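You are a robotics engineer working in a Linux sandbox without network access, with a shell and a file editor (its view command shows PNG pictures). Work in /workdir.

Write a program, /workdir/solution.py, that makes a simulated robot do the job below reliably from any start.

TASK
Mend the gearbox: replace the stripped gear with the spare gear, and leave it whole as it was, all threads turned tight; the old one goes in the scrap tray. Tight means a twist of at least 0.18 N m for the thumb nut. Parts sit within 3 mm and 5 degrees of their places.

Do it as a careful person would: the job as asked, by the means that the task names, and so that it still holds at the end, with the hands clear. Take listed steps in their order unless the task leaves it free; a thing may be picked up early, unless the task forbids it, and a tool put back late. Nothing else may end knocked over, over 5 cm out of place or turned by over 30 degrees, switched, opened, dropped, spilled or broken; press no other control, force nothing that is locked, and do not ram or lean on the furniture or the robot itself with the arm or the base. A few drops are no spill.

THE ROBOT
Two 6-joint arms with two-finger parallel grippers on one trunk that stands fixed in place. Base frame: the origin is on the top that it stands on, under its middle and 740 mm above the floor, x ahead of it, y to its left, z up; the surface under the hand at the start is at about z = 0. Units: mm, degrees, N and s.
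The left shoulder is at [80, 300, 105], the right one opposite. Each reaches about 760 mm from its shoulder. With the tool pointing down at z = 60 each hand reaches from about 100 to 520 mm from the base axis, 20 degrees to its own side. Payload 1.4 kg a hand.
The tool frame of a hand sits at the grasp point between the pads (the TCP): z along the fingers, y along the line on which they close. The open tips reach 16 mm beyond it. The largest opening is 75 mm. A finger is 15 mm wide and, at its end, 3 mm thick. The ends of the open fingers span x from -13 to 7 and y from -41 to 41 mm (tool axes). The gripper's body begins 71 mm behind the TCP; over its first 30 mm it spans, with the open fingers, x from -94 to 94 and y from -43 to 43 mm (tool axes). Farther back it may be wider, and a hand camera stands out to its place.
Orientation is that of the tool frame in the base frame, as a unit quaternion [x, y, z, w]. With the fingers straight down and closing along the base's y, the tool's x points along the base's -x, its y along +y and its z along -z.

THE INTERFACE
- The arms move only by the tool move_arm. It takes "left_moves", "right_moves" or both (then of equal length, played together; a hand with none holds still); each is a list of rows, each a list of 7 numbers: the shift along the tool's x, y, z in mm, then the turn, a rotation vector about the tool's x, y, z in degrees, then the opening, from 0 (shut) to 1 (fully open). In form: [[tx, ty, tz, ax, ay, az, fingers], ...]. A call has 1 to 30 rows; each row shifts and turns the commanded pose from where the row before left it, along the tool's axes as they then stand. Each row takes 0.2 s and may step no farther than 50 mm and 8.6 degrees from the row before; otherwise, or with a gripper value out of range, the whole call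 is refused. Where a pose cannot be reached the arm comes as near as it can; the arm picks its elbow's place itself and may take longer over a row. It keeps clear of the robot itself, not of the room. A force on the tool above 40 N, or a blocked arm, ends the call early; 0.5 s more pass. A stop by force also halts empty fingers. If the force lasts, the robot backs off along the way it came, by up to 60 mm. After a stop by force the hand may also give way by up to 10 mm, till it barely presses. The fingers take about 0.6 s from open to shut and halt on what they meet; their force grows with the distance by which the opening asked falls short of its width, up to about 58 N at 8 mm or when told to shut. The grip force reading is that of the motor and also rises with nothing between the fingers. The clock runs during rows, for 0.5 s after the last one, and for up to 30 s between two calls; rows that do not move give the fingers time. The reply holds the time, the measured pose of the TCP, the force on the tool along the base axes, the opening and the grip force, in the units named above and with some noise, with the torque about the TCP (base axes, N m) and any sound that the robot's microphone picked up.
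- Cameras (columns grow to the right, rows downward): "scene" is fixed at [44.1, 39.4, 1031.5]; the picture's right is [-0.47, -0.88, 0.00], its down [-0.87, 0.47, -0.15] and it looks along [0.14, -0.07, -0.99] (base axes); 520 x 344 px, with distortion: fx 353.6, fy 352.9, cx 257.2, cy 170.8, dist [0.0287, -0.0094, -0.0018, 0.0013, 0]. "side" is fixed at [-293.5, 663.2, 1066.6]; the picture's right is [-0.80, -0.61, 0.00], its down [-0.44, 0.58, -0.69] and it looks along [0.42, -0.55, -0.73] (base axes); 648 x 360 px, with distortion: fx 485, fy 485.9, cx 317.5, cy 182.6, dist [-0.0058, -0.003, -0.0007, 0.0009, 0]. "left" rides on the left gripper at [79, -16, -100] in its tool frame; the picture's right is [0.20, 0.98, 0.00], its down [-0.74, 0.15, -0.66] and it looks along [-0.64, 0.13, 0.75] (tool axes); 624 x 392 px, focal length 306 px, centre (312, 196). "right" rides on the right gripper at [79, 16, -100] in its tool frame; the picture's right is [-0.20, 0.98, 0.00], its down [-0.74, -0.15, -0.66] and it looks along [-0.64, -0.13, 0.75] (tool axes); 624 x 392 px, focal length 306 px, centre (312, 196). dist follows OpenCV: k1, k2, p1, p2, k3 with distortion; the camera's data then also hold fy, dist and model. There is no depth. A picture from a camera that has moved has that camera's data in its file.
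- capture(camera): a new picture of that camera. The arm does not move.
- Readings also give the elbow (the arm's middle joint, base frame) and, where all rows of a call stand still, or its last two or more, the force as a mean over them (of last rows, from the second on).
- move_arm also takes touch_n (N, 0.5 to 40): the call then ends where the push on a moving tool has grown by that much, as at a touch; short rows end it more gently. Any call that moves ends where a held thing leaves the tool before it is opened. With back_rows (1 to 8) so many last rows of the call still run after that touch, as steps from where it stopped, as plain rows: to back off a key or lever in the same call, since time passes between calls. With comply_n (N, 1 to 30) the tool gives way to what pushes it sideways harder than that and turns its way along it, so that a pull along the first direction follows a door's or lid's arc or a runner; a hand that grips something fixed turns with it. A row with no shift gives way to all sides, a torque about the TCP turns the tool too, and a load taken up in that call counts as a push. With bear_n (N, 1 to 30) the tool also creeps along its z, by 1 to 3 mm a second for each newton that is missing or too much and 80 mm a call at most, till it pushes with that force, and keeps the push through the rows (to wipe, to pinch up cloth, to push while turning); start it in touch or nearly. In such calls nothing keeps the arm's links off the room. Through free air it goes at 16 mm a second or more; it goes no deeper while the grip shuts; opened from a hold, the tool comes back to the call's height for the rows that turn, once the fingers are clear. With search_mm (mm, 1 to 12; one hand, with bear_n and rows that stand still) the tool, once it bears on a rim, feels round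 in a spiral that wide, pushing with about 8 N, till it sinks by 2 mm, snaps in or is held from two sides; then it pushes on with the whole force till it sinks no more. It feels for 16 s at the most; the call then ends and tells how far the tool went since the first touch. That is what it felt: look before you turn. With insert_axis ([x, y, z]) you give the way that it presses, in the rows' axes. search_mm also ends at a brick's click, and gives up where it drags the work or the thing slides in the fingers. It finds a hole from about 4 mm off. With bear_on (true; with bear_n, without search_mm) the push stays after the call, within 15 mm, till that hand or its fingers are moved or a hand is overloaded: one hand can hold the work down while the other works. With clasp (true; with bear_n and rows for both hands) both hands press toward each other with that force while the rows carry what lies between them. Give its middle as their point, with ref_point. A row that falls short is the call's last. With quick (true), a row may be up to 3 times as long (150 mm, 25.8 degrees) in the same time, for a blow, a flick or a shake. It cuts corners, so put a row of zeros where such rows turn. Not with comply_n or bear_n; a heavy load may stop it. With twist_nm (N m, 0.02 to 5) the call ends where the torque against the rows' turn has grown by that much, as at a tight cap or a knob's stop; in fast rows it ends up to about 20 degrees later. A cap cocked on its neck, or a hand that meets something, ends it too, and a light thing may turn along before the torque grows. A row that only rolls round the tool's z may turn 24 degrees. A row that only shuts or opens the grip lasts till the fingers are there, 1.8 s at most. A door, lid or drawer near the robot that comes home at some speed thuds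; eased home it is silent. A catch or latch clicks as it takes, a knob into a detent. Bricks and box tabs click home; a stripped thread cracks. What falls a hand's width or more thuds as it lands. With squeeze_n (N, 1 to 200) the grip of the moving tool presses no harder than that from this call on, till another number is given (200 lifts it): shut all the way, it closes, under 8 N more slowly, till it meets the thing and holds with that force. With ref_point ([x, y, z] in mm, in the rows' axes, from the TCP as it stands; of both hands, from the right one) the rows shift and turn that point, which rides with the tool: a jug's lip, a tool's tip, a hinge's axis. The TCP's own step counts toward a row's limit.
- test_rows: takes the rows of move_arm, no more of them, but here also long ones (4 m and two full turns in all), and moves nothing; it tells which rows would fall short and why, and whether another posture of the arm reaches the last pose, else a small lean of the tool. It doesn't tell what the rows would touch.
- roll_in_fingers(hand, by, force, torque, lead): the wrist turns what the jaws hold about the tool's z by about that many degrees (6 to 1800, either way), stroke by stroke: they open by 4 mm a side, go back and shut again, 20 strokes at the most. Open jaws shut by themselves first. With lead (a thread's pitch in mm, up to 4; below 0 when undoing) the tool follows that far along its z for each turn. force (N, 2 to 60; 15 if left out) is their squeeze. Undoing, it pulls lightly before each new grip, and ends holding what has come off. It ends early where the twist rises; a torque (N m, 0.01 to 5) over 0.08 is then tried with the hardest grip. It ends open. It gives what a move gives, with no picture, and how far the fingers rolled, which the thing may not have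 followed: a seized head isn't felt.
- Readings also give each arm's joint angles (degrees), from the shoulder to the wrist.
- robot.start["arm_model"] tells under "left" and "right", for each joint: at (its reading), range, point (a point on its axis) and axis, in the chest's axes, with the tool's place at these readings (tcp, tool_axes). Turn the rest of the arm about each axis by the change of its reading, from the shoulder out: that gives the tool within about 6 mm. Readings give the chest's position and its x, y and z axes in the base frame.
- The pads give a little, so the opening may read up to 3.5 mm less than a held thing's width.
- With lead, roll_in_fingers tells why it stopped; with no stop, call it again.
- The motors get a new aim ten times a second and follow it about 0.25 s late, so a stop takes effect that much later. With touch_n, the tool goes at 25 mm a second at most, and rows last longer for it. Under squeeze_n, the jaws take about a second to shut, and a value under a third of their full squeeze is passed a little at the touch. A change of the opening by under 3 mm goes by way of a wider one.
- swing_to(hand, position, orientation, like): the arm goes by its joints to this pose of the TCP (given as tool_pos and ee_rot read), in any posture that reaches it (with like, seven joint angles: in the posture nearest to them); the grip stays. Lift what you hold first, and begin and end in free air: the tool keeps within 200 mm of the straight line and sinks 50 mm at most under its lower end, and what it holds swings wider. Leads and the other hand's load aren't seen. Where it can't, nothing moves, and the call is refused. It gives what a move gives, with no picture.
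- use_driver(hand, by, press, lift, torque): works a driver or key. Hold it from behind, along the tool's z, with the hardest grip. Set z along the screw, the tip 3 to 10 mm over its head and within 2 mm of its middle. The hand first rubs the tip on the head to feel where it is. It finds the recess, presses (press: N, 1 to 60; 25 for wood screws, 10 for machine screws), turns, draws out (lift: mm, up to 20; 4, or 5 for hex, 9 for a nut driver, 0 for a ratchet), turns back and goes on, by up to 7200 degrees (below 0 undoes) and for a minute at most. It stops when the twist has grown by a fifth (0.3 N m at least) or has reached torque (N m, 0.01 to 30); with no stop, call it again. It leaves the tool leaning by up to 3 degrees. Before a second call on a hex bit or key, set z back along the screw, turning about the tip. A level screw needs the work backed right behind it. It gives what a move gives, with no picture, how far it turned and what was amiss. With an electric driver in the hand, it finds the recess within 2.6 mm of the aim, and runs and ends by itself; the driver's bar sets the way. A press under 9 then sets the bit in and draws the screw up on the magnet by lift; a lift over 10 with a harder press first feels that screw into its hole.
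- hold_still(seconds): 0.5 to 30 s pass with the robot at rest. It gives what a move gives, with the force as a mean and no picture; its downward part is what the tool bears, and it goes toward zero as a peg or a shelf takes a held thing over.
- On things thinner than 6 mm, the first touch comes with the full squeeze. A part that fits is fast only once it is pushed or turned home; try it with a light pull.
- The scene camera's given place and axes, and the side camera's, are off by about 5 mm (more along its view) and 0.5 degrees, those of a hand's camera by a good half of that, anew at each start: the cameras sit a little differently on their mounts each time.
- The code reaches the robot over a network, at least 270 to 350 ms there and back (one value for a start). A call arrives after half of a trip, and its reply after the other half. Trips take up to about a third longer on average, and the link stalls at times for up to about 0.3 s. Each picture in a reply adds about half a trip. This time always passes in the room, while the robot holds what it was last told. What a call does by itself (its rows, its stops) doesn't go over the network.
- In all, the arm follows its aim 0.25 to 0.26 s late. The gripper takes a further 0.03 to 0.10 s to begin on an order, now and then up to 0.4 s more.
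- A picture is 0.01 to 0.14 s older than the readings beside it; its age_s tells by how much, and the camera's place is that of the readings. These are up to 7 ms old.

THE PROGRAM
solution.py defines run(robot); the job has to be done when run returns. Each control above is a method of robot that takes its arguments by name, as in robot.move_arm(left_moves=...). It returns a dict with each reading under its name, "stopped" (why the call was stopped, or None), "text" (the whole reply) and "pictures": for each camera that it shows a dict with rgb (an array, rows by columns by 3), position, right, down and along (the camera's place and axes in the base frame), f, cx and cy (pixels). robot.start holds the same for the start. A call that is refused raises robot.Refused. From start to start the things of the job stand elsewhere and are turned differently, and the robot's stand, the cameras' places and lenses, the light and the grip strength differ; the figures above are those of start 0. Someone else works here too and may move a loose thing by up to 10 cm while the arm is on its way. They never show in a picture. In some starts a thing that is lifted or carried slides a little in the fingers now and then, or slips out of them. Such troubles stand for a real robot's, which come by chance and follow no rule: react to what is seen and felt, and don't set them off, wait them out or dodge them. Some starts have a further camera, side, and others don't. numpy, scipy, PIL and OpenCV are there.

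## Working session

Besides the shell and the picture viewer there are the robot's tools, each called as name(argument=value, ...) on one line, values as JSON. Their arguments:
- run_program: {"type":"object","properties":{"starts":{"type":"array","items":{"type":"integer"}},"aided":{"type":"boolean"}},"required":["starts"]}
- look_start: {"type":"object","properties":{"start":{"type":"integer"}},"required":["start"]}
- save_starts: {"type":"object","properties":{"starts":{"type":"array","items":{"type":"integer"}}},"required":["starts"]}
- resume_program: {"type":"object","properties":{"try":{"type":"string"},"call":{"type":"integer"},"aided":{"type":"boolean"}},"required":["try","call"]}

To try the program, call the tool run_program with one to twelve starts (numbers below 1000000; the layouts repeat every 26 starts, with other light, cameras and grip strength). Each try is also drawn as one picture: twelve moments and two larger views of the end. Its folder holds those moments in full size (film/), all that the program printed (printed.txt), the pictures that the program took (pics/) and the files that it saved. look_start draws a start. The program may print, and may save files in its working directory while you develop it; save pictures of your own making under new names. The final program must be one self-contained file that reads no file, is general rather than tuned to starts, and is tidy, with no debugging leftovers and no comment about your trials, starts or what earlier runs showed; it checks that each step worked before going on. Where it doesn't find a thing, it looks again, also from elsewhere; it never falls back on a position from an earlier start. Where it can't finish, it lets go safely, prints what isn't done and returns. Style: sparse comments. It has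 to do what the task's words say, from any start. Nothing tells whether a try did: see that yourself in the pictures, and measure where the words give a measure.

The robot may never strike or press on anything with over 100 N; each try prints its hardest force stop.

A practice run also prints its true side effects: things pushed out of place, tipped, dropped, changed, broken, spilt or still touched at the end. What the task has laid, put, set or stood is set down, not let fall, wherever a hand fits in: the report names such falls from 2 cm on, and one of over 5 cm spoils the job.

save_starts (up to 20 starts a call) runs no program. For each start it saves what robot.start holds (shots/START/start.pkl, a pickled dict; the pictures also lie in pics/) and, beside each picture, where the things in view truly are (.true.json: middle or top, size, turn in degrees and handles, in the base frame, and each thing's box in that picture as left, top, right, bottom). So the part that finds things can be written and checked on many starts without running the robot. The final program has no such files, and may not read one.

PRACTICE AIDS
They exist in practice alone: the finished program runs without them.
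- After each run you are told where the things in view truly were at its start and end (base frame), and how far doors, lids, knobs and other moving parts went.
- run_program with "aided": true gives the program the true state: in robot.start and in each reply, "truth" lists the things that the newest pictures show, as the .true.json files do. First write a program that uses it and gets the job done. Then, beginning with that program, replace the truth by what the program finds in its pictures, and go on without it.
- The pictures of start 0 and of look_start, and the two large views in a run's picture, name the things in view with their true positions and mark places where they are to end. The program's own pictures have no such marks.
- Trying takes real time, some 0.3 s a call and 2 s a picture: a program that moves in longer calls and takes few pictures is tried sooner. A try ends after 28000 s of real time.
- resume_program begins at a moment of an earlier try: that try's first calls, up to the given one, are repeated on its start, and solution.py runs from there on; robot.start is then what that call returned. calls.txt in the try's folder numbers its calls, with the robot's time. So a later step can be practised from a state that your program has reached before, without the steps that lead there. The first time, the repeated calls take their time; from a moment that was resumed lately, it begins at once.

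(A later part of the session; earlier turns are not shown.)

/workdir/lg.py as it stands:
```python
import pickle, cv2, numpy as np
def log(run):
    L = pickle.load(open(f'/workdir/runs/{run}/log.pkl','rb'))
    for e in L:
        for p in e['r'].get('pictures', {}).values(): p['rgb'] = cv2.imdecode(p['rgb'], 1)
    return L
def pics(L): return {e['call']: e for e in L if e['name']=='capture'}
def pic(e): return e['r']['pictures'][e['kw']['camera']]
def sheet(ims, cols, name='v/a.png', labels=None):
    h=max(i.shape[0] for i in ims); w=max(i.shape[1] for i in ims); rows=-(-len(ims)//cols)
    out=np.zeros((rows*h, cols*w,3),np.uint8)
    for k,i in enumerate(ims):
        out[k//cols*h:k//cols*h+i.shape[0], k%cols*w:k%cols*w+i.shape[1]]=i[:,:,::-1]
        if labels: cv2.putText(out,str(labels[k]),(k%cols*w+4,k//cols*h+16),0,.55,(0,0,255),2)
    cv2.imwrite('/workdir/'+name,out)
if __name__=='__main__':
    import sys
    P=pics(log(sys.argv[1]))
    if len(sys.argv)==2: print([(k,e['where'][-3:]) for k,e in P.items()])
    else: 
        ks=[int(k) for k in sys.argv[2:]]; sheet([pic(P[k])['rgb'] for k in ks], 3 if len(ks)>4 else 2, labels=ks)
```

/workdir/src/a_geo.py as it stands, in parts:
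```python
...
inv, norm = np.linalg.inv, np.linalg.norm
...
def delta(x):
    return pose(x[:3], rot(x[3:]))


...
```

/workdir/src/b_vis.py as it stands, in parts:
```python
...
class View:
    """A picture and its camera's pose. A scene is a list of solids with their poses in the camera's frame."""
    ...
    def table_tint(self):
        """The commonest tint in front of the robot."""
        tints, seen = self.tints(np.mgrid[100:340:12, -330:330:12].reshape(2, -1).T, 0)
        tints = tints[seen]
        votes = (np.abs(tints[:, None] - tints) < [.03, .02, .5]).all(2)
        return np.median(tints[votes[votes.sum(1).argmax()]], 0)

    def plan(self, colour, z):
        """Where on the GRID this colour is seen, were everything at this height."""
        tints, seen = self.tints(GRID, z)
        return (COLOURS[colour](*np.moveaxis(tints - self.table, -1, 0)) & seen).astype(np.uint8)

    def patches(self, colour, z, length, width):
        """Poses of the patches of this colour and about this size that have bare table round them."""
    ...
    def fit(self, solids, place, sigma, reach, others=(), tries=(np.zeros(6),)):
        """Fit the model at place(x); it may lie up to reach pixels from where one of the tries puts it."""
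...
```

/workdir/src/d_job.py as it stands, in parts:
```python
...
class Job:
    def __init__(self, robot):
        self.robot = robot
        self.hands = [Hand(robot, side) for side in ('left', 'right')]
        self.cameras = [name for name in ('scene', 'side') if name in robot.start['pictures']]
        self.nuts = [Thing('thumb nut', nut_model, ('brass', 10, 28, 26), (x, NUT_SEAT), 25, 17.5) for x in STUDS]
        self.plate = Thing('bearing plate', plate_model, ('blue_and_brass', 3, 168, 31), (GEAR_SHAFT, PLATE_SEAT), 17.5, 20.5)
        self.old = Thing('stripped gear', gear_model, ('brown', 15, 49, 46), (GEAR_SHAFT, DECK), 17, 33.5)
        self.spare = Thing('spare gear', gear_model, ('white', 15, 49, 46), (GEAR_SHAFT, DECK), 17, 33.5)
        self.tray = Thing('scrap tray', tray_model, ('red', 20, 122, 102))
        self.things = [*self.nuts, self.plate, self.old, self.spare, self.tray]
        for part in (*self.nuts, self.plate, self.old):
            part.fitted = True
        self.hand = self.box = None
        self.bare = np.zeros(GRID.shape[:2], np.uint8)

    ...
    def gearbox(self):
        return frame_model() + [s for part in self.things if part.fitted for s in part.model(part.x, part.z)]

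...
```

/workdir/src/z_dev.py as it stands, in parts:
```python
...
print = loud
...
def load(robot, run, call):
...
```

run_program(starts=[4,8,19,28,32,36,37,39,40,41,42,43], aided=true)

```text
start 4: the program ran to its end; ended at 954 s after 543 calls; force stops 0; side effects: none; picture: runs/016_start4/film.png
truly, at the start (base frame, mm): motor pinion middle [230.0, -93.0, 61.0], turned -90.0 degrees; output gear middle [230.0, -164.0, 66.0], turned -90.0 degrees; spare gear middle [311.0, -361.0, 14.0], turned -127.0 degrees; bearing plate middle [230.0, -137.0, 87.0], turned -90.0 degrees; thumb nut middle [230.0, -65.0, 92.0], turned -90.0 degrees; thumb nut middle [230.0, -209.0, 92.0], turned -90.0 degrees; stripped gear middle [230.0, -126.0, 66.0], turned -90.0 degrees; scrap top [103.0, 126.0, 4.0], turned -63.0 degrees; box of circlips middle [600.0, -488.0, 37.0], turned -92.0 degrees; gearbox leaflet middle [537.0, -24.0, 133.0], turned -86.0 degrees; scrap tray middle [103.0, 126.0, 14.0], turned -63.0 degrees; box of motor brushes middle [608.0, -623.0, 37.0], turned -87.0 degrees; cross screwdriver middle [340.0, 699.0, 101.0], turned -90.0 degrees
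truly, at the end (base frame, mm): motor pinion middle [230.0, -93.0, 61.0], turned -93.0 degrees; output gear middle [230.0, -164.0, 66.0], turned -91.0 degrees; spare gear middle [230.0, -126.0, 66.0], turned -110.0 degrees; bearing plate middle [230.0, -137.0, 87.0], turned -90.0 degrees; thumb nut middle [230.0, -65.0, 91.0], turned 91.0 degrees; thumb nut middle [230.0, -209.0, 91.0], turned 119.0 degrees; stripped gear middle [104.0, 128.0, 18.0], turned -5.0 degrees; scrap top [103.0, 126.0, 4.0], turned -63.0 degrees; scrap tray middle [103.0, 126.0, 14.0], turned -63.0 degrees; cross screwdriver middle [340.0, 699.0, 101.0], turned -90.0 degrees; tool block middle [340.0, 740.0, 35.0], turned -90.0 degrees; electric cross screwdriver middle [339.0, 782.0, 159.0], turned -90.0 degrees
[212 412s] the scrap tray is no longer where it was seen; trying again
[543 954s] end

start 8: the program ran to its end; ended at 921 s after 526 calls; force stops 0; side effects: none; picture: runs/016_start8/film.png
truly, at the start (base frame, mm): motor pinion middle [330.0, -43.0, 61.0], turned -90.0 degrees; output gear middle [330.0, -114.0, 66.0], turned -90.0 degrees; spare gear middle [277.0, -395.0, 14.0], turned -88.0 degrees; bearing plate middle [330.0, -87.0, 87.0], turned -90.0 degrees; thumb nut middle [330.0, -15.0, 92.0], turned -90.0 degrees; thumb nut middle [330.0, -159.0, 92.0], turned -90.0 degrees; stripped gear middle [330.0, -76.0, 66.0], turned -90.0 degrees; scrap top [276.0, 221.0, 4.0], turned -123.0 degrees; scrap tray middle [276.0, 221.0, 14.0], turned -123.0 degrees; gearbox leaflet middle [550.0, 42.0, 133.0], turned -92.0 degrees; box of circlips middle [700.0, -438.0, 37.0], turned -92.0 degrees; box of motor brushes middle [708.0, -573.0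, 37.0], turned -87.0 degrees
truly, at the end (base frame, mm): output gear middle [330.0, -114.0, 66.0], turned -90.0 degrees; spare gear middle [330.0, -76.0, 66.0], turned -64.0 degrees; bearing plate middle [330.0, -87.0, 87.0], turned -90.0 degrees; thumb nut middle [330.0, -15.0, 91.0], turned 118.0 degrees; thumb nut middle [330.0, -159.0, 91.0], turned 97.0 degrees; stripped gear middle [282.0, 231.0, 18.0], turned -23.0 degrees; scrap top [276.0, 221.0, 4.0], turned -123.0 degrees; scrap tray middle [276.0, 221.0, 14.0], turned -123.0 degrees
[504 875s] no grip on the thumb nut; trying again
[526 921s] end

start 19: the program ran to its end; ended at 863 s after 493 calls; force stops 0; side effects: none; picture: runs/016_start19/film.png
truly, at the start (base frame, mm): motor pinion middle [330.0, -193.0, 61.0], turned -90.0 degrees; output gear middle [330.0, -264.0, 66.0], turned -90.0 degrees; spare gear middle [414.0, -256.0, 14.0], turned -7.0 degrees; bearing plate middle [330.0, -237.0, 87.0], turned -90.0 degrees; thumb nut middle [330.0, -165.0, 92.0], turned -90.0 degrees; thumb nut middle [330.0, -309.0, 92.0], turned -90.0 degrees; stripped gear middle [330.0, -226.0, 66.0], turned -90.0 degrees; scrap top [177.0, -84.0, 4.0], turned -94.0 degrees; gearbox leaflet middle [562.0, -233.0, 133.0], turned -90.0 degrees; scrap tray middle [177.0, -84.0, 14.0], turned -94.0 degrees; tool block middle [440.0, 640.0, 35.0], turned -90.0 degrees; box of circlips middle [700.0, -588.0, 37.0], turned -92.0 degrees
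truly, at the end (base frame, mm): output gear middle [330.0, -264.0, 66.0], turned -90.0 degrees; spare gear middle [330.0, -226.0, 66.0], turned 68.0 degrees; bearing plate middle [330.0, -237.0, 87.0], turned -90.0 degrees; thumb nut middle [330.0, -165.0, 91.0], turned 152.0 degrees; thumb nut middle [330.0, -309.0, 91.0], turned 142.0 degrees; stripped gear middle [178.0, -82.0, 18.0], turned -32.0 degrees; scrap top [177.0, -84.0, 4.0], turned -94.0 degrees; scrap tray middle [177.0, -84.0, 14.0], turned -94.0 degrees; tool block middle [440.0, 640.0, 35.0], turned -90.0 degrees
[493 863s] end

start 28: the program ran to its end; ended at 885 s after 485 calls; force stops 0; side effects: none; picture: runs/016_start28/film.png
truly, at the start (base frame, mm): motor pinion middle [380.0, 196.0, 61.0], turned -135.0 degrees; output gear middle [329.0, 146.0, 66.0], turned -135.0 degrees; spare gear middle [163.0, 73.0, 14.0], turned 96.0 degrees; bearing plate middle [349.0, 165.0, 87.0], turned -135.0 degrees; thumb nut middle [400.0, 216.0, 92.0], turned -135.0 degrees; thumb nut middle [298.0, 114.0, 92.0], turned -135.0 degrees; stripped gear middle [356.0, 172.0, 66.0], turned -135.0 degrees; scrap top [540.0, 256.0, 4.0], turned -117.0 degrees; box of circlips middle [362.0, -345.0, 37.0], turned -137.0 degrees; box of motor brushes middle [273.0, -446.0, 37.0], turned -132.0 degrees; scrap tray middle [540.0, 256.0, 14.0], turned -117.0 degrees; gearbox leaflet middle [552.0, -19.0, 133.0], turned -128.0 degrees
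truly, at the end (base frame, mm): motor pinion middle [380.0, 196.0, 61.0], turned -144.0 degrees; output gear middle [329.0, 145.0, 66.0], turned -135.0 degrees; spare gear middle [356.0, 172.0, 66.0], turned 124.0 degrees; bearing plate middle [348.0, 165.0, 87.0], turned -135.0 degrees; thumb nut middle [400.0, 216.0, 91.0], turned 97.0 degrees; thumb nut middle [298.0, 114.0, 91.0], turned 104.0 degrees; stripped gear middle [542.0, 256.0, 18.0], turned -97.0 degrees; scrap top [540.0, 256.0, 4.0], turned -117.0 degrees; box of motor brushes middle [273.0, -446.0, 37.0], turned -132.0 degrees; box of circlips middle [362.0, -345.0, 37.0], turned -137.0 degrees
[485 885s] end

start 32: the program ran to its end; ended at 872 s after 521 calls; force stops 0; side effects: none; picture: runs/016_start32/film.png
truly, at the start (base frame, mm): motor pinion middle [380.0, 196.0, 61.0], turned -135.0 degrees; output gear middle [329.0, 146.0, 66.0], turned -135.0 degrees; spare gear middle [140.0, 87.0, 14.0], turned 175.0 degrees; bearing plate middle [349.0, 165.0, 87.0], turned -135.0 degrees; thumb nut middle [400.0, 216.0, 92.0], turned -135.0 degrees; thumb nut middle [298.0, 114.0, 92.0], turned -135.0 degrees; stripped gear middle [356.0, 172.0, 66.0], turned -135.0 degrees; scrap top [420.0, 448.0, 4.0], turned -160.0 degrees; box of circlips middle [362.0, -345.0, 37.0], turned -137.0 degrees; scrap tray middle [420.0, 448.0, 14.0], turned -160.0 degrees; box of motor brushes middle [273.0, -446.0, 37.0], turned -132.0 degrees; gearbox leaflet middle [599.0, 41.0, 133.0], turned -148.0 degrees
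truly, at the end (base frame, mm): motor pinion middle [380.0, 196.0, 61.0], turned -114.0 degrees; output gear middle [329.0, 145.0, 66.0], turned -141.0 degrees; spare gear middle [356.0, 172.0, 66.0], turned -147.0 degrees; bearing plate middle [349.0, 164.0, 87.0], turned -135.0 degrees; thumb nut middle [400.0, 216.0, 91.0], turned 97.0 degrees; thumb nut middle [298.0, 114.0, 91.0], turned 99.0 degrees; stripped gear middle [421.0, 448.0, 18.0], turned -71.0 degrees; scrap top [420.0, 448.0, 4.0], turned -160.0 degrees; box of motor brushes middle [273.0, -446.0, 37.0], turned -132.0 degrees; box of circlips middle [362.0, -345.0, 37.0], turned -137.0 degrees; scrap tray middle [420.0, 448.0, 14.0], turned -160.0 degrees
[521 872s] end

start 36: the program ran to its end; ended at 850 s after 480 calls; force stops 0; side effects: none; picture: runs/016_start36/film.png
truly, at the start (base frame, mm): output gear middle [259.0, 75.0, 66.0], turned -135.0 degrees; spare gear middle [259.0, -58.0, 14.0], turned 159.0 degrees; bearing plate middle [278.0, 94.0, 87.0], turned -135.0 degrees; thumb nut middle [329.0, 145.0, 92.0], turned -135.0 degrees; thumb nut middle [227.0, 43.0, 92.0], turned -135.0 degrees; stripped gear middle [285.0, 102.0, 66.0], turned -135.0 degrees; scrap top [428.0, 224.0, 4.0], turned 153.0 degrees; scrap tray middle [428.0, 224.0, 14.0], turned 153.0 degrees; box of circlips middle [292.0, -415.0, 37.0], turned -137.0 degrees; box of motor brushes middle [202.0, -517.0, 37.0], turned -132.0 degrees; gearbox leaflet middle [554.0, -50.0, 133.0], turned -126.0 degrees
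truly, at the end (base frame, mm): motor pinion middle [309.0, 125.0, 61.0], turned -142.0 degrees; output gear middle [259.0, 75.0, 66.0], turned -135.0 degrees; spare gear middle [286.0, 102.0, 66.0], turned 120.0 degrees; bearing plate middle [278.0, 94.0, 87.0], turned -135.0 degrees; thumb nut middle [329.0, 145.0, 91.0], turned 119.0 degrees; thumb nut middle [227.0, 43.0, 91.0], turned 115.0 degrees; stripped gear middle [429.0, 224.0, 18.0], turned -104.0 degrees; scrap top [428.0, 224.0, 4.0], turned 153.0 degrees; box of motor brushes middle [202.0, -517.0, 37.0], turned -132.0 degrees; box of circlips middle [292.0, -415.0, 37.0], turned -137.0 degrees; scrap tray middle [428.0, 224.0, 14.0], turned 153.0 degrees
[480 850s] end

start 37: the program ran to its end; ended at 898 s after 521 calls; force stops 0; side effects: none; picture: runs/016_start37/film.png
truly, at the start (base frame, mm): output gear middle [330.0, -264.0, 66.0], turned -90.0 degrees; spare gear middle [272.0, -370.0, 14.0], turned -169.0 degrees; bearing plate middle [330.0, -237.0, 87.0], turned -90.0 degrees; thumb nut middle [330.0, -165.0, 92.0], turned -90.0 degrees; thumb nut middle [330.0, -309.0, 92.0], turned -90.0 degrees; stripped gear middle [330.0, -226.0, 66.0], turned -90.0 degrees; scrap top [179.0, -71.0, 4.0], turned -59.0 degrees; gearbox leaflet middle [546.0, -207.0, 133.0], turned -95.0 degrees; cross screwdriver middle [440.0, 599.0, 101.0], turned -90.0 degrees; scrap tray middle [179.0, -71.0, 14.0], turned -59.0 degrees; tool block middle [440.0, 640.0, 35.0], turned -90.0 degrees; box of circlips middle [700.0, -588.0, 37.0], turned -92.0 degrees
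truly, at the end (base frame, mm): output gear middle [330.0, -264.0, 66.0], turned -88.0 degrees; spare gear middle [330.0, -226.0, 66.0], turned -93.0 degrees; bearing plate middle [330.0, -237.0, 87.0], turned -90.0 degrees; thumb nut middle [330.0, -165.0, 91.0], turned 151.0 degrees; thumb nut middle [330.0, -309.0, 91.0], turned 122.0 degrees; stripped gear middle [178.0, -68.0, 18.0], turned -32.0 degrees; scrap top [179.0, -71.0, 4.0], turned -59.0 degrees; cross screwdriver middle [440.0, 599.0, 101.0], turned -90.0 degrees; scrap tray middle [179.0, -71.0, 14.0], turned -59.0 degrees; tool block middle [440.0, 640.0, 35.0], turned -90.0 degrees
[280 490s] the bearing plate is no longer where it was seen; trying again
[521 898s] end

start 39: the program ran to its end; ended at 927 s after 509 calls; force stops 0; side effects: none; picture: runs/016_start39/film.png
truly, at the start (base frame, mm): motor pinion middle [299.0, -115.0, 61.0], turned -45.0 degrees; output gear middle [349.0, -166.0, 66.0], turned -45.0 degrees; spare gear middle [159.0, -163.0, 14.0], turned -133.0 degrees; bearing plate middle [330.0, -146.0, 87.0], turned -45.0 degrees; thumb nut middle [279.0, -95.0, 92.0], turned -45.0 degrees; thumb nut middle [381.0, -197.0, 92.0], turned -45.0 degrees; stripped gear middle [323.0, -139.0, 66.0], turned -45.0 degrees; scrap top [170.0, -1.0, 4.0], turned -53.0 degrees; gearbox leaflet middle [482.0, 96.0, 133.0], turned -40.0 degrees; scrap tray middle [170.0, -1.0, 14.0], turned -53.0 degrees
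truly, at the end (base frame, mm): motor pinion middle [299.0, -115.0, 61.0], turned -60.0 degrees; output gear middle [349.0, -166.0, 66.0], turned -49.0 degrees; spare gear middle [323.0, -139.0, 66.0], turned 140.0 degrees; bearing plate middle [330.0, -146.0, 87.0], turned -45.0 degrees; thumb nut middle [279.0, -95.0, 91.0], turned -142.0 degrees; thumb nut middle [381.0, -197.0, 91.0], turned -146.0 degrees; stripped gear middle [168.0, 0.0, 18.0], turned -23.0 degrees; scrap top [170.0, -1.0, 4.0], turned -53.0 degrees; cross screwdriver middle [-183.0, 522.0, 101.0], turned -45.0 degrees; tool block middle [-212.0, 552.0, 35.0], turned -45.0 degrees; scrap tray middle [170.0, -1.0, 14.0], turned -53.0 degrees
[214 424s] the spare gear is no longer where it was seen; trying again
[276 512s] the bearing plate slipped out of the fingers; trying again
[509 927s] end

start 40: the program ran to its end; ended at 897 s after 507 calls; force stops 0; side effects: none; picture: runs/016_start40/film.png
truly, at the start (base frame, mm): motor pinion middle [380.0, 196.0, 61.0], turned -135.0 degrees; output gear middle [329.0, 146.0, 66.0], turned -135.0 degrees; spare gear middle [184.0, -40.0, 14.0], turned 8.0 degrees; bearing plate middle [349.0, 165.0, 87.0], turned -135.0 degrees; thumb nut middle [400.0, 216.0, 92.0], turned -135.0 degrees; thumb nut middle [298.0, 114.0, 92.0], turned -135.0 degrees; stripped gear middle [356.0, 172.0, 66.0], turned -135.0 degrees; scrap top [549.0, 260.0, 4.0], turned -173.0 degrees; box of circlips middle [362.0, -345.0, 37.0], turned -137.0 degrees; box of motor brushes middle [273.0, -446.0, 37.0], turned -132.0 degrees; scrap tray middle [549.0, 260.0, 14.0], turned -173.0 degrees; gearbox leaflet middle [567.0, -43.0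, 133.0], turned -134.0 degrees
truly, at the end (base frame, mm): motor pinion middle [380.0, 196.0, 61.0], turned -127.0 degrees; output gear middle [329.0, 146.0, 66.0], turned -135.0 degrees; spare gear middle [356.0, 172.0, 66.0], turned 19.0 degrees; bearing plate middle [348.0, 165.0, 87.0], turned -135.0 degrees; thumb nut middle [400.0, 216.0, 91.0], turned 96.0 degrees; thumb nut middle [298.0, 114.0, 91.0], turned 102.0 degrees; stripped gear middle [551.0, 258.0, 18.0], turned -98.0 degrees; scrap top [549.0, 260.0, 4.0], turned -173.0 degrees; box of motor brushes middle [273.0, -446.0, 37.0], turned -132.0 degrees; box of circlips middle [362.0, -345.0, 37.0], turned -137.0 degrees
[507 897s] end

start 41: the program ran to its end; ended at 893 s after 522 calls; force stops 0; side effects: none; picture: runs/016_start41/film.png
truly, at the start (base frame, mm): motor pinion middle [380.0, 196.0, 61.0], turned -135.0 degrees; output gear middle [329.0, 146.0, 66.0], turned -135.0 degrees; spare gear middle [133.0, 124.0, 14.0], turned -135.0 degrees; bearing plate middle [349.0, 165.0, 87.0], turned -135.0 degrees; thumb nut middle [400.0, 216.0, 92.0], turned -135.0 degrees; thumb nut middle [298.0, 114.0, 92.0], turned -135.0 degrees; stripped gear middle [356.0, 172.0, 66.0], turned -135.0 degrees; scrap top [495.0, 341.0, 4.0], turned -15.0 degrees; box of circlips middle [362.0, -345.0, 37.0], turned -137.0 degrees; scrap tray middle [495.0, 341.0, 14.0], turned -15.0 degrees; box of motor brushes middle [273.0, -446.0, 37.0], turned -132.0 degrees; gearbox leaflet middle [540.0, -10.0, 133.0], turned -131.0 degrees
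truly, at the end (base frame, mm): motor pinion middle [380.0, 196.0, 61.0], turned -136.0 degrees; output gear middle [329.0, 146.0, 66.0], turned -135.0 degrees; spare gear middle [356.0, 172.0, 66.0], turned -108.0 degrees; bearing plate middle [348.0, 165.0, 87.0], turned -135.0 degrees; thumb nut middle [400.0, 216.0, 91.0], turned 97.0 degrees; thumb nut middle [298.0, 114.0, 91.0], turned 103.0 degrees; stripped gear middle [496.0, 342.0, 18.0], turned -89.0 degrees; scrap top [495.0, 341.0, 4.0], turned -15.0 degrees; box of motor brushes middle [273.0, -446.0, 37.0], turned -132.0 degrees; box of circlips middle [362.0, -345.0, 37.0], turned -137.0 degrees; scrap tray middle [495.0, 341.0, 14.0], turned -15.0 degrees
[95 195s] no grip on the thumb nut; trying again
[522 893s] end

start 42: the program ran to its end; ended at 61 s after 26 calls; force stops 0; side effects: none; picture: runs/016_start42/film.png
truly, at the start (base frame, mm): output gear middle [259.0, 75.0, 66.0], turned -135.0 degrees; spare gear middle [199.0, 149.0, 14.0], turned 127.0 degrees; bearing plate middle [278.0, 94.0, 87.0], turned -135.0 degrees; thumb nut middle [329.0, 145.0, 92.0], turned -135.0 degrees; thumb nut middle [227.0, 43.0, 92.0], turned -135.0 degrees; stripped gear middle [285.0, 102.0, 66.0], turned -135.0 degrees; scrap top [332.0, 321.0, 4.0], turned -106.0 degrees; scrap tray middle [332.0, 321.0, 14.0], turned -106.0 degrees; box of circlips middle [292.0, -415.0, 37.0], turned -137.0 degrees; box of motor brushes middle [202.0, -517.0, 37.0], turned -132.0 degrees; gearbox leaflet middle [519.0, 13.0, 133.0], turned -125.0 degrees
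truly, at the end (base frame, mm): motor pinion middle [309.0, 125.0, 61.0], turned -135.0 degrees; output gear middle [259.0, 75.0, 66.0], turned -135.0 degrees; spare gear middle [199.0, 149.0, 14.0], turned 127.0 degrees; bearing plate middle [278.0, 94.0, 87.0], turned -135.0 degrees; thumb nut middle [329.0, 145.0, 92.0], turned -135.0 degrees; thumb nut middle [227.0, 43.0, 92.0], turned -135.0 degrees; stripped gear middle [285.0, 102.0, 66.0], turned -135.0 degrees; scrap top [332.0, 321.0, 4.0], turned -106.0 degrees; box of motor brushes middle [202.0, -517.0, 37.0], turned -132.0 degrees; box of circlips middle [292.0, -415.0, 37.0], turned -137.0 degrees; scrap tray middle [332.0, 321.0, 14.0], turned -106.0 degrees
[26 61s] Stopped: the gearbox was not found. Not done: take off a thumb nut, take off a thumb nut, lift off the bearing plate, scrap the stripped gear
[26 61s] end

start 43: the program ran to its end; ended at 905 s after 498 calls; force stops 0; side effects: none; picture: runs/016_start43/film.png
truly, at the start (base frame, mm): output gear middle [349.0, -236.0, 66.0], turned -45.0 degrees; spare gear middle [252.0, -463.0, 14.0], turned 101.0 degrees; bearing plate middle [330.0, -217.0, 87.0], turned -45.0 degrees; thumb nut middle [279.0, -166.0, 92.0], turned -45.0 degrees; thumb nut middle [381.0, -268.0, 92.0], turned -45.0 degrees; stripped gear middle [323.0, -210.0, 66.0], turned -45.0 degrees; scrap top [165.0, -100.0, 4.0], turned -128.0 degrees; gearbox leaflet middle [437.0, 28.0, 133.0], turned -54.0 degrees; scrap tray middle [165.0, -100.0, 14.0], turned -128.0 degrees
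truly, at the end (base frame, mm): output gear middle [349.0, -236.0, 66.0], turned -45.0 degrees; spare gear middle [323.0, -209.0, 66.0], turned -172.0 degrees; bearing plate middle [330.0, -217.0, 87.0], turned -45.0 degrees; thumb nut middle [279.0, -166.0, 91.0], turned -132.0 degrees; thumb nut middle [381.0, -268.0, 91.0], turned -127.0 degrees; stripped gear middle [164.0, -99.0, 18.0], turned -32.0 degrees; scrap top [165.0, -100.0, 4.0], turned -128.0 degrees; scrap tray middle [165.0, -100.0, 14.0], turned -128.0 degrees
[498 904s] end
```

```bash
cd /workdir; show(){ awk -F'[][ ]' -v a=$2 -v b=$3 '$2>=a && $2<=b' runs/$1/trace.txt | grep -v "sight" | cut -c1-170; echo; }; show 016_start8 492 526; show 016_start41 84 104; show 016_start4 203 240;  show 016_start37 272 295; show 016_start39 272 290; python3 lg.py 016_start42
```

```text
[492 858s] stroke [ 2.87 -0.58 -1.3 ] [6.5, 3.8, -0.3] 0.14 24.3
[502 871s] settle 5.38 [-0.23  0.31 -0.84 -0.09  0.3   0.41]
[504 875s] no grip on the thumb nut; trying again
[504 875s] == recover thumb nut
[508 884s] measure thumb nut True 0.98 62 [ 0.39  0.1  -0.54 -0.15  0.31  0.  ] [334.99 -12.29  84.96] tilt 0.3 ([330.0, -15.0, 92.0], -88.0, 0)
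[508 884s] == fasten thumb nut
[512 894s] settle 0.74 [-0.18  0.47 -0.8  -0.03  0.16  0.6 ]
[513 896s] close_on thumb nut 24.1 43.1 [ 1.17 -0.57 17.77]
[513 896s] == screw thumb nut
[514 899s]   !! ['stopped in row 10 (right hand): the torque grew by the amount asked; the commanded pose is now the measured one']
[514 899s] stroke [-0.47 -1.04 -0.76] [-5.0, -3.8, -2.7] -0.26 24.0
[519 905s] tighten True -41 -45 0.44 84.5
[524 910s] measure thumb nut True 0.97 62 [ 0.44  0.08 -0.94 -0.04  0.31  0.  ] [334.97 -12.33  84.56] tilt 0.3 ([330.0, -15.0, 91.0], 118.0, 0)
[526 921s] end

[87 180s] lower 0.9 [1.1, 0.8, 1.9] [254.79 299.49  17.45] 1
[90 183s] measure thumb nut True 0.96 67 [-0.61 -0.05 -0.23 -0.01  0.01  0.  ] [254.61 300.05  -0.23] tilt 0.0 ([264.0, 312.0, 7.0], 165.0, 0)
[90 183s] == remove thumb nut
[93 193s] settle 0.95 [ 0.11 -0.18  0.19 -0.21 -0.01  0.03]
[95 195s] no grip on the thumb nut; trying again
[95 195s] == recover thumb nut
[99 202s] measure thumb nut True 0.98 62 [-0.11 -0.02 -0.47  0.08 -0.11 -0.  ] [291.15 101.97  85.03] tilt 0.1 ([298.0, 114.0, 92.0], -135.0, 0)
[99 202s] == remove thumb nut
[102 209s] settle 0.73 [ 0.08 -0.07  0.13 -0.16 -0.02  0.02]
[103 210s] close_on thumb nut 23.4 49.9 [ 1.55  1.18 17.5 ]
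[104 214s] stroke [-1.31  0.11 -0.31] [5.9, -3.4, 2.7] -0.05 23.4

[203 397s] settle 0.65 [ 0.   -0.14  0.2  -0.04  0.01  0.04]
[205 399s] settle 0.64 [ 0.   -0.16  0.13  0.04  0.07  0.11]
[206 400s] close_on stripped gear 17.0 44.6 [ 1.15 -0.26 32.36]
[208 405s] measure stripped gear True 0.90 27 [ 0.25 -0.99  0.74  0.09 -0.01 -0.  ] [ 236.82 -130.37  103.67] tilt 0.2 ([229.0, -127.0, 117.0], -89.0, 1)
[208 405s] == find scrap tray
[210 410s] measure scrap tray True 0.70 65 [ 7.1  -4.96  2.42  0.   -0.03 -0.3 ] [110.58 128.69   2.42] tilt 0.0 ([103.0, 126.0, 14.0], -63.0, 0)
[212 412s] measure scrap tray False 0.58 60 [ 1.78  3.44  4.16 -0.03 -0.01  0.18] [110.58 128.69   2.42] tilt 0.0 ([103.0, 126.0, 14.0], -63.0, 0)
[212 412s] the scrap tray is no longer where it was seen; trying again
[212 412s] == recover stripped gear
[212 412s] == park
[212 412s] free_spot [ 396 -380] 154.21397
[215 422s] measure stripped gear True 0.83 25 [-0.09 -0.13  0.25  0.02  0.12  0.  ] [ 395.88 -379.95   35.46] tilt 0.4 ([387.0, -377.0, 50.0], -105.0, 1)
[225 436s] lower -1.2 [-1.0, -0.1, 1.0] [ 397.83 -380.8    30.18] 0
[228 438s] measure stripped gear True 0.93 37 [ 0.74 -0.18 -0.95  0.03  0.02  0.  ] [ 394.15 -384.1    -0.95] tilt 0.0 ([389.0, -380.0, 14.0], -102.0, 0)
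[228 438s] == scrap stripped gear
[228 438s] == find stripped gear
[228 438s] roomiest [ 394.15 -384.1 ] 0
[230 441s] measure stripped gear True 0.98 41 [ 0.45 -0.03 -1.34  0.02  0.02  0.  ] [ 395.34 -385.71   -1.34] tilt 0.0 ([389.0, -380.0, 14.0], -102.0, 0)
[230 441s] roomiest [ 395.34 -385.71] 0
[232 443s] measure stripped gear True 0.98 41 [ 0.78  0.9  -0.89  0.02  0.03  0.  ] [ 395.25 -384.52   -2.22] tilt 0.1 ([389.0, -380.0, 14.0], -102.0, 0)
[235 448s] settle 1.25 [ 0.   -0.14  0.1   0.04  0.05  0.03]
[236 448s] measure stripped gear True 0.97 37 [ 1.43  1.03  0.62  0.01  0.03 -0.  ] [ 395.53 -382.78   -1.6 ] tilt 0.1 ([389.0, -380.0, 14.0], -102.0, 0)
[240 453s] settle 0.81 [ 0.04 -0.01  0.02 -0.02  0.02  0.03]

[276 483s] measure spare gear True 1.00 30 [-0.11 -0.12  0.5   0.22 -0.17 -0.  ] [ 341.52 -230.43   52.5 ] tilt 0.3 ([330.0, -226.0, 66.0], -93.0, 0)
[276 483s] == install bearing plate
[276 483s] == find bearing plate
[276 483s] roomiest [ 356.1  -484.98] 0
[278 487s] measure bearing plate True 0.89 212 [-0.6  -1.08  2.99  0.01 -0.17  0.07] [ 355.7  -486.49    2.99] tilt 0.2 ([339.0, -489.0, 7.0], -124.0, 0)
[280 490s] measure bearing plate False 0.00 0 [0. 0. 0. 0. 0. 0.] [ 355.7  -486.49    2.99] tilt 0.2 ([341.0, -561.0, 7.0], -124.0, 0)
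[280 490s] the bearing plate is no longer where it was seen; trying again
[280 490s] == recover bearing plate
[284 496s] measure bearing plate False 0.21 36 [-0.13 -0.13 -3.53  0.13 -0.03 -0.01] [ 341.63 -230.54   81.7 ] tilt 0.0 ([341.0, -561.0, 7.0], -124.0, 0)
[286 499s] measure bearing plate False 0.24 40 [ 0.   -0.11 -2.35  0.13 -0.1   0.04] [ 341.63 -230.54   81.7 ] tilt 0.0 ([341.0, -561.0, 7.0], -124.0, 0)
[286 499s] == install bearing plate
[286 499s] == find bearing plate
[286 499s] roomiest [ 355.7  -486.49] 0
[288 503s] measure bearing plate True 0.91 217 [-1.75 -2.25  3.7  -0.02 -0.15  0.08] [ 357.81 -558.5     3.7 ] tilt 0.1 ([341.0, -561.0, 7.0], -124.0, 0)
[290 507s] measure bearing plate True 0.91 222 [-0.46  0.43  1.04  0.05 -0.31 -0.14] [ 358.43 -558.35    4.73] tilt 0.5 ([341.0, -561.0, 7.0], -124.0, 0)
[292 510s] settle 1.08 [ 0.04  0.08 -0.06 -0.01 -0.07 -0.04]
[293 510s] measure bearing plate True 0.91 213 [ 0.2  -0.08  0.4   0.04 -0.31 -0.08] [ 358.26 -558.47    5.13] tilt 0.8 ([341.0, -561.0, 7.0], -124.0, 0)

[272 506s] settle 0.35 [ 0.09  0.2   0.27 -0.44 -0.08 -0.  ]
[273 508s] close_on bearing plate 17.0 42.1 [ 1.32  0.63 20.36]
[275 510s] measure bearing plate True 0.93 197 [ 1.22 -0.25 -0.14  0.23  0.03 -0.21] [ 401.17 -358.42   17.88] tilt 0.8 ([398.0, -365.0, 22.0], -101.0, 1)
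[276 512s]   !! ['stopped in row 8 (right hand): the held thing left the tool; the commanded pose is now the measured one']
[276 512s] the bearing plate slipped out of the fingers; trying again
[276 512s] == recover bearing plate
[280 518s] measure bearing plate False 0.19 32 [-0.09 -0.14 -3.79  0.08  0.04 -0.03] [ 324.38 -143.97   81.7 ] tilt 0.0 ([405.0, -349.0, 7.0], -100.0, 0)
[282 521s] measure bearing plate False 0.23 38 [-0.05 -0.15 -3.09  0.1  -0.07  0.02] [ 324.38 -143.97   81.7 ] tilt 0.0 ([405.0, -349.0, 7.0], -100.0, 0)
[282 521s] == install bearing plate
[282 521s] == find bearing plate
[282 521s] roomiest [ 401.53 -305.45] 0
[284 526s] measure bearing plate True 0.91 227 [-0.67 -0.41  1.38  0.   -0.11 -0.03] [ 407.96 -345.75    1.38] tilt 0.1 ([405.0, -349.0, 7.0], -100.0, 0)
[286 529s] measure bearing plate True 0.91 221 [-1.57  0.81  0.54  0.04 -0.21  0.05] [ 409.05 -344.35    1.91] tilt 0.3 ([405.0, -349.0, 7.0], -100.0, 0)
[288 532s] settle 0.97 [ 0.12  0.29  0.22 -0.32 -0.14  0.06]
[289 532s] measure bearing plate True 0.92 211 [-0.55 -0.2  -0.92  0.04 -0.13  0.08] [ 408.95 -343.78    0.99] tilt 0.5 ([405.0, -349.0, 7.0], -100.0, 0)
[290 534s] settle 0.45 [ 0.12  0.34  0.23 -0.27 -0.19  0.12]

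[(5, ['mend', 'survey', 'overviews']), (6, ['mend', 'survey', 'overviews']), (8, ['survey', 'check_camera', 'look']), (10, ['mend', 'survey', 'look']), (12, ['mend', 'survey', 'look']), (14, ['mend', 'survey', 'look']), (18, ['survey', 'check_camera', 'look']), (20, ['mend', 'survey', 'look']), (22, ['mend', 'survey', 'look']), (24, ['mend', 'survey', 'look'])]
```

```bash
cd /workdir && cat > calls.py <<'E'
import lg, sys, pickle
L=pickle.load(open(f'/workdir/runs/{sys.argv[1]}/log.pkl','rb')); a,b=int(sys.argv[2]),int(sys.argv[3]); name=sys.argv[4] if len(sys.argv)>4 else None
for e in L[a-1:b]:
    side='right' if 'right_moves' in e['kw'] else 'left'; r=e['r']
    if e['name']=='capture': print(e['call'],'capture',e['kw']['camera']); continue
    print(e['call'], '/'.join(w for w in e['where'] if w not in ('through','play','attempt','mend','run'))[-40:], len(e['kw'].get(side+'_moves',[])), r.get(side+'_tool_pos'), r.get(side+'_joint angles'), 'w',r.get(side+'_width'), r.get(side+'_grasp_force'), r.get(side+'_wrist_force'), r.get(side+'_wrist_torque')[2], *[(t['centre'],t['yaw'],t['tilt']) for t in r.get('truth',[]) if name and name in t['name']])
E
python3 calls.py 016_start8 486 506 nut; python3 calls.py 016_start41 91 104;  python3 lg.py 016_start42 5 6 10 12 14 20
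```

```text
486 odule>/fasten/screw/regrip/close_on/grip 1 [332.4, -20.4, 102.8] [51.3, 24.5, 0.0, 79.6, 77.3, 88.6, -106.8] w 24.1 43.2 [3.0, 1.6, 1.7] 0.06 ([330.0, -15.0, 93.0], -18.0, 0) ([330.0, -159.0, 91.0], 97.0, 0)
487 n_code/<module>/fasten/screw/stroke/move 13 [334.8, -24.8, 102.9] [38.4, 25.7, 0.0, 78.1, 78.2, 89.5, 100.6] w 24.1 43.4 [8.7, 8.0, 3.6] 0.13 ([330.0, -15.0, 92.0], 123.0, 0) ([330.0, -159.0, 91.0], 97.0, 0)
488 n_code/<module>/fasten/screw/regrip/move 1 [333.9, -24.1, 102.8] [38.6, 25.8, 0.0, 78.0, 78.3, 89.4, 100.3] w 24.1 43.7 [2.3, 2.7, -0.2] -0.08 ([330.0, -15.0, 92.0], 123.0, 0) ([330.0, -159.0, 91.0], 97.0, 0)
489 n_code/<module>/fasten/screw/regrip/grip 1 [333.8, -24.1, 102.8] [38.5, 25.8, 0.0, 78.0, 78.3, 89.3, 100.2] w 41.1 0.1 [1.2, 1.0, 0.4] -0.06 ([330.0, -15.0, 92.0], 123.0, 0) ([330.0, -159.0, 91.0], 97.0, 0)
490 <module>/fasten/screw/regrip/stroke/move 13 [333.5, -22.4, 101.8] [51.0, 24.6, 0.0, 79.6, 77.5, 88.4, -106.6] w 41.1 0.0 [3.3, 5.5, 2.5] -0.09 ([330.0, -15.0, 92.0], 123.0, 0) ([330.0, -159.0, 91.0], 97.0, 0)
491 odule>/fasten/screw/regrip/close_on/grip 1 [333.9, -21.9, 102.3] [51.0, 24.4, 0.0, 79.8, 77.1, 88.4, -106.8] w 24.3 43.4 [3.7, 5.3, 2.7] -0.02 ([330.0, -15.0, 92.0], 123.0, 0) ([330.0, -159.0, 91.0], 97.0, 0)
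492 n_code/<module>/fasten/screw/stroke/move 13 [333.3, -23.2, 102.4] [38.9, 26.0, 0.0, 77.6, 78.7, 89.8, 100.4] w 24.3 43.3 [6.5, 3.8, -0.3] 0.14 ([330.0, -15.0, 92.0], -98.0, 0) ([330.0, -159.0, 91.0], 97.0, 0)
493 n_code/<module>/fasten/screw/regrip/move 1 [333.8, -24.0, 102.1] [38.7, 26.0, 0.0, 77.7, 78.5, 89.8, 100.2] w 24.3 42.7 [1.5, 0.9, 0.6] 0.04 ([330.0, -15.0, 92.0], -98.0, 0) ([330.0, -159.0, 91.0], 97.0, 0)
494 n_code/<module>/fasten/screw/regrip/grip 1 [333.5, -23.7, 102.1] [38.7, 26.0, 0.0, 77.8, 78.5, 89.6, 100.1] w 41.1 0.2 [1.8, 1.6, 0.8] -0.05 ([330.0, -15.0, 92.0], -98.0, 0) ([330.0, -159.0, 91.0], 97.0, 0)
495 <module>/fasten/screw/regrip/stroke/move 13 [326.2, -24.8, 100.1] [51.2, 24.4, 0.0, 80.0, 78.5, 87.5, -106.4] w 41.1 0.1 [3.1, 5.9, 2.4] -0.12 ([330.0, -15.0, 92.0], -98.0, 0) ([330.0, -159.0, 91.0], 97.0, 0)
496 dule>/fasten/screw/regrip/settle/correct 1 [326.4, -23.9, 100.4] [51.4, 24.4, 0.0, 80.1, 78.3, 87.9, -106.7] w 41.1 0.7 [0.1, 5.1, 1.5] -0.17 ([330.0, -15.0, 92.0], -98.0, 0) ([330.0, -159.0, 91.0], 97.0, 0)
497 dule>/fasten/screw/regrip/settle/correct 1 [326.7, -23.4, 100.4] [51.4, 24.4, 0.0, 80.0, 78.3, 87.8, -106.6] w 41.2 0.6 [-5.4, -2.8, -1.2] -0.08 ([330.0, -15.0, 92.0], -98.0, 0) ([330.0, -159.0, 91.0], 97.0, 0)
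498 dule>/fasten/screw/regrip/settle/correct 1 [326.8, -23.2, 100.5] [51.4, 24.5, 0.0, 79.8, 78.4, 87.8, -106.5] w 41.2 1.0 [-6.1, -1.7, -0.3] -0.08 ([330.0, -15.0, 92.0], -98.0, 0) ([330.0, -159.0, 91.0], 97.0, 0)
499 dule>/fasten/screw/regrip/settle/correct 1 [327.0, -23.1, 100.5] [51.4, 24.5, 0.0, 79.9, 78.3, 87.8, -106.7] w 41.2 0.8 [-6.1, 0.0, -2.1] -0.14 ([330.0, -15.0, 92.0], -98.0, 0) ([330.0, -159.0, 91.0], 97.0, 0)
500 dule>/fasten/screw/regrip/settle/correct 1 [327.6, -22.9, 100.6] [51.3, 24.5, 0.0, 79.8, 78.2, 87.8, -106.6] w 41.3 1.3 [-9.4, -2.5, -1.5] -0.17 ([330.0, -15.0, 92.0], -98.0, 0) ([330.0, -159.0, 91.0], 97.0, 0)
501 dule>/fasten/screw/regrip/settle/correct 1 [327.7, -22.7, 100.2] [51.3, 24.3, 0.0, 80.2, 77.8, 87.8, -106.6] w 41.3 1.1 [-5.3, 1.1, -0.3] -0.15 ([330.0, -15.0, 92.0], -98.0, 0) ([330.0, -159.0, 91.0], 97.0, 0)
502 dule>/fasten/screw/regrip/settle/correct 1 [327.8, -22.7, 100.2] [51.3, 24.1, 0.0, 80.5, 77.5, 87.8, -106.5] w 41.3 1.3 [-5.6, 2.7, 0.8] -0.14 ([330.0, -15.0, 92.0], -98.0, 0) ([330.0, -159.0, 91.0], 97.0, 0)
503 odule>/fasten/screw/regrip/close_on/grip 1 [321.8, -12.3, 99.5] [51.8, 24.0, 0.0, 80.4, 76.7, 85.2, -107.1] w 0.1 20.4 [-8.4, 1.2, 0.2] 0.02 ([330.0, -15.0, 92.0], -88.0, 0) ([330.0, -159.0, 91.0], 97.0, 0)
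504 odule>/fasten/screw/regrip/close_on/grip 1 [327.9, -1.8, 100.9] [51.9, 24.0, 0.0, 80.3, 74.0, 84.8, -107.3] w 40.2 0.2 [-6.7, 2.3, 0.2] -0.08 ([330.0, -15.0, 92.0], -88.0, 0) ([330.0, -159.0, 91.0], 97.0, 0)
505 _as_main/_run_code/<module>/recover/grip 1 [328.0, -1.9, 100.9] [51.9, 24.0, 0.0, 80.3, 74.0, 84.9, -107.3] w 40.2 0.8 [-6.9, 3.4, 0.4] -0.1 ([330.0, -15.0, 92.0], -88.0, 0) ([330.0, -159.0, 91.0], 97.0, 0)
506 _as_main/_run_code/<module>/recover/move 5 [329.4, -1.2, 127.3] [51.8, 24.2, 0.0, 74.1, 79.6, 84.9, -107.4] w 39.9 0.0 [-3.0, -3.9, -3.1] 0.03 ([330.0, -15.0, 92.0], -88.0, 0) ([330.0, -159.0, 91.0], 97.0, 0)
91 remove/pick/unscrew/grip_nut/travel/move 30 [293.6, 103.6, 127.0] [46.9, 2.0, 0.0, 101.9, 73.6, 87.8, -104.8] w 41.1 0.1 [1.2, -1.8, 2.7] 0.05
92 capture left
93 ove/pick/unscrew/grip_nut/settle/correct 3 [293.3, 103.8, 101.4] [46.7, 2.5, 0.0, 107.2, 68.2, 87.5, -105.2] w 41.1 0.0 [1.5, -1.5, 2.0] 0.04
94 move/pick/unscrew/grip_nut/close_on/grip 1 [291.2, 103.8, 99.8] [46.7, 2.4, 0.0, 107.5, 68.1, 86.9, -104.2] w 28.5 49.8 [0.2, -2.1, 1.2] 0.32
95 move/pick/unscrew/grip_nut/close_on/grip 1 [291.5, 103.6, 99.9] [46.7, 2.4, 0.0, 107.5, 68.0, 87.0, -104.4] w 40.2 0.1 [0.9, -0.5, 0.7] 0.1
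96 _as_main/_run_code/<module>/recover/grip 1 [291.5, 103.6, 99.8] [46.7, 2.4, 0.0, 107.5, 68.0, 87.0, -104.5] w 40.2 0.1 [0.1, -1.2, 0.8] 0.07
97 _as_main/_run_code/<module>/recover/move 3 [290.1, 103.7, 122.9] [46.9, 2.1, 0.0, 102.6, 73.5, 87.0, -104.6] w 40.2 0.1 [-2.9, 2.1, -4.0] -0.04
98 code/<module>/recover/on_pin/travel/move 17 [306.2, 117.2, 134.2] [37.9, 14.4, 0.0, 85.8, 77.2, 87.5, -19.0] w 74.8 0.1 [-0.2, -1.0, 1.7] -0.03
99 capture left
100 remove/pick/unscrew/grip_nut/travel/move 17 [293.3, 104.7, 122.3] [46.6, 2.2, 0.0, 102.7, 73.0, 87.4, -104.5] w 40.9 0.0 [3.2, -2.9, 2.4] 0.03
101 capture left
102 ove/pick/unscrew/grip_nut/settle/correct 3 [293.7, 102.8, 102.7] [46.7, 2.5, 0.0, 106.9, 68.3, 87.4, -105.3] w 40.9 0.1 [3.6, -3.6, 3.1] 0.07
103 move/pick/unscrew/grip_nut/close_on/grip 1 [292.8, 104.2, 101.8] [46.7, 2.5, 0.0, 107.1, 68.5, 87.5, -105.1] w 23.4 49.9 [-0.4, 1.1, -0.4] -0.02
104 <module>/remove/pick/unscrew/stroke/move 13 [295.8, 108.1, 105.3] [29.5, 3.4, 0.0, 106.1, 68.7, 87.5, 97.3] w 23.4 50.7 [5.9, -3.4, 2.7] -0.05
```

View /workdir/v/a.png

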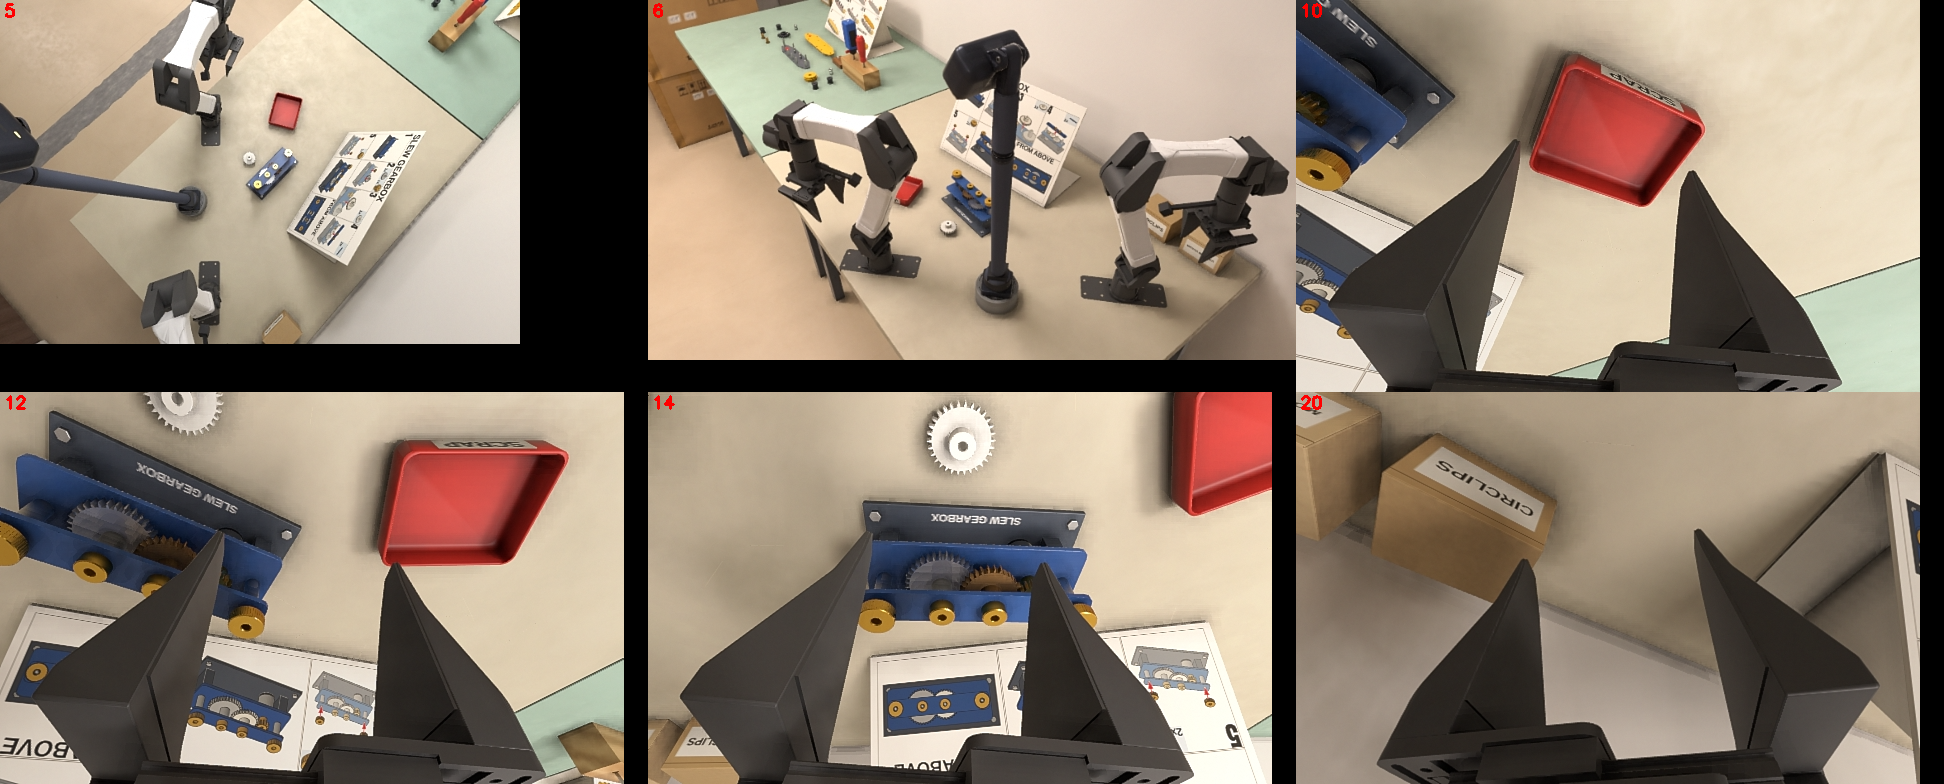

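```bash
cd /workdir && cat > t10.py <<'E'
from replay import *
P=lg.pics(lg.log('016_start42'))
job=S.Job(R)
v=S.View(lg.pic(P[5])); v.table=v.table_tint(); print(v.table)
for T in v.patches('blue_and_brass',55,184,72):
    m=v.fit(job.gearbox(), lambda x: S.inv(v.place)@T@S.delta(x), [15,15,.1,.01,.01,5], 8); print(T[:2,3], m.share,m.count)
sl=(slice(120,260),slice(330,470))
ims=[cv2.resize(v.rgb[130:215,230:315].astype(np.uint8),None,fx=5,fy=5,interpolation=0)]
for c in ('blue_and_brass','bare'): ims.append(cv2.resize(np.repeat(v.plan(c,55)[sl][...,None]*255,3,2),None,fx=3,fy=3,interpolation=0))
lg.sheet(ims,3)
E
python3 t10.py
```

```text
[-0.2  -0.06  5.21]
```

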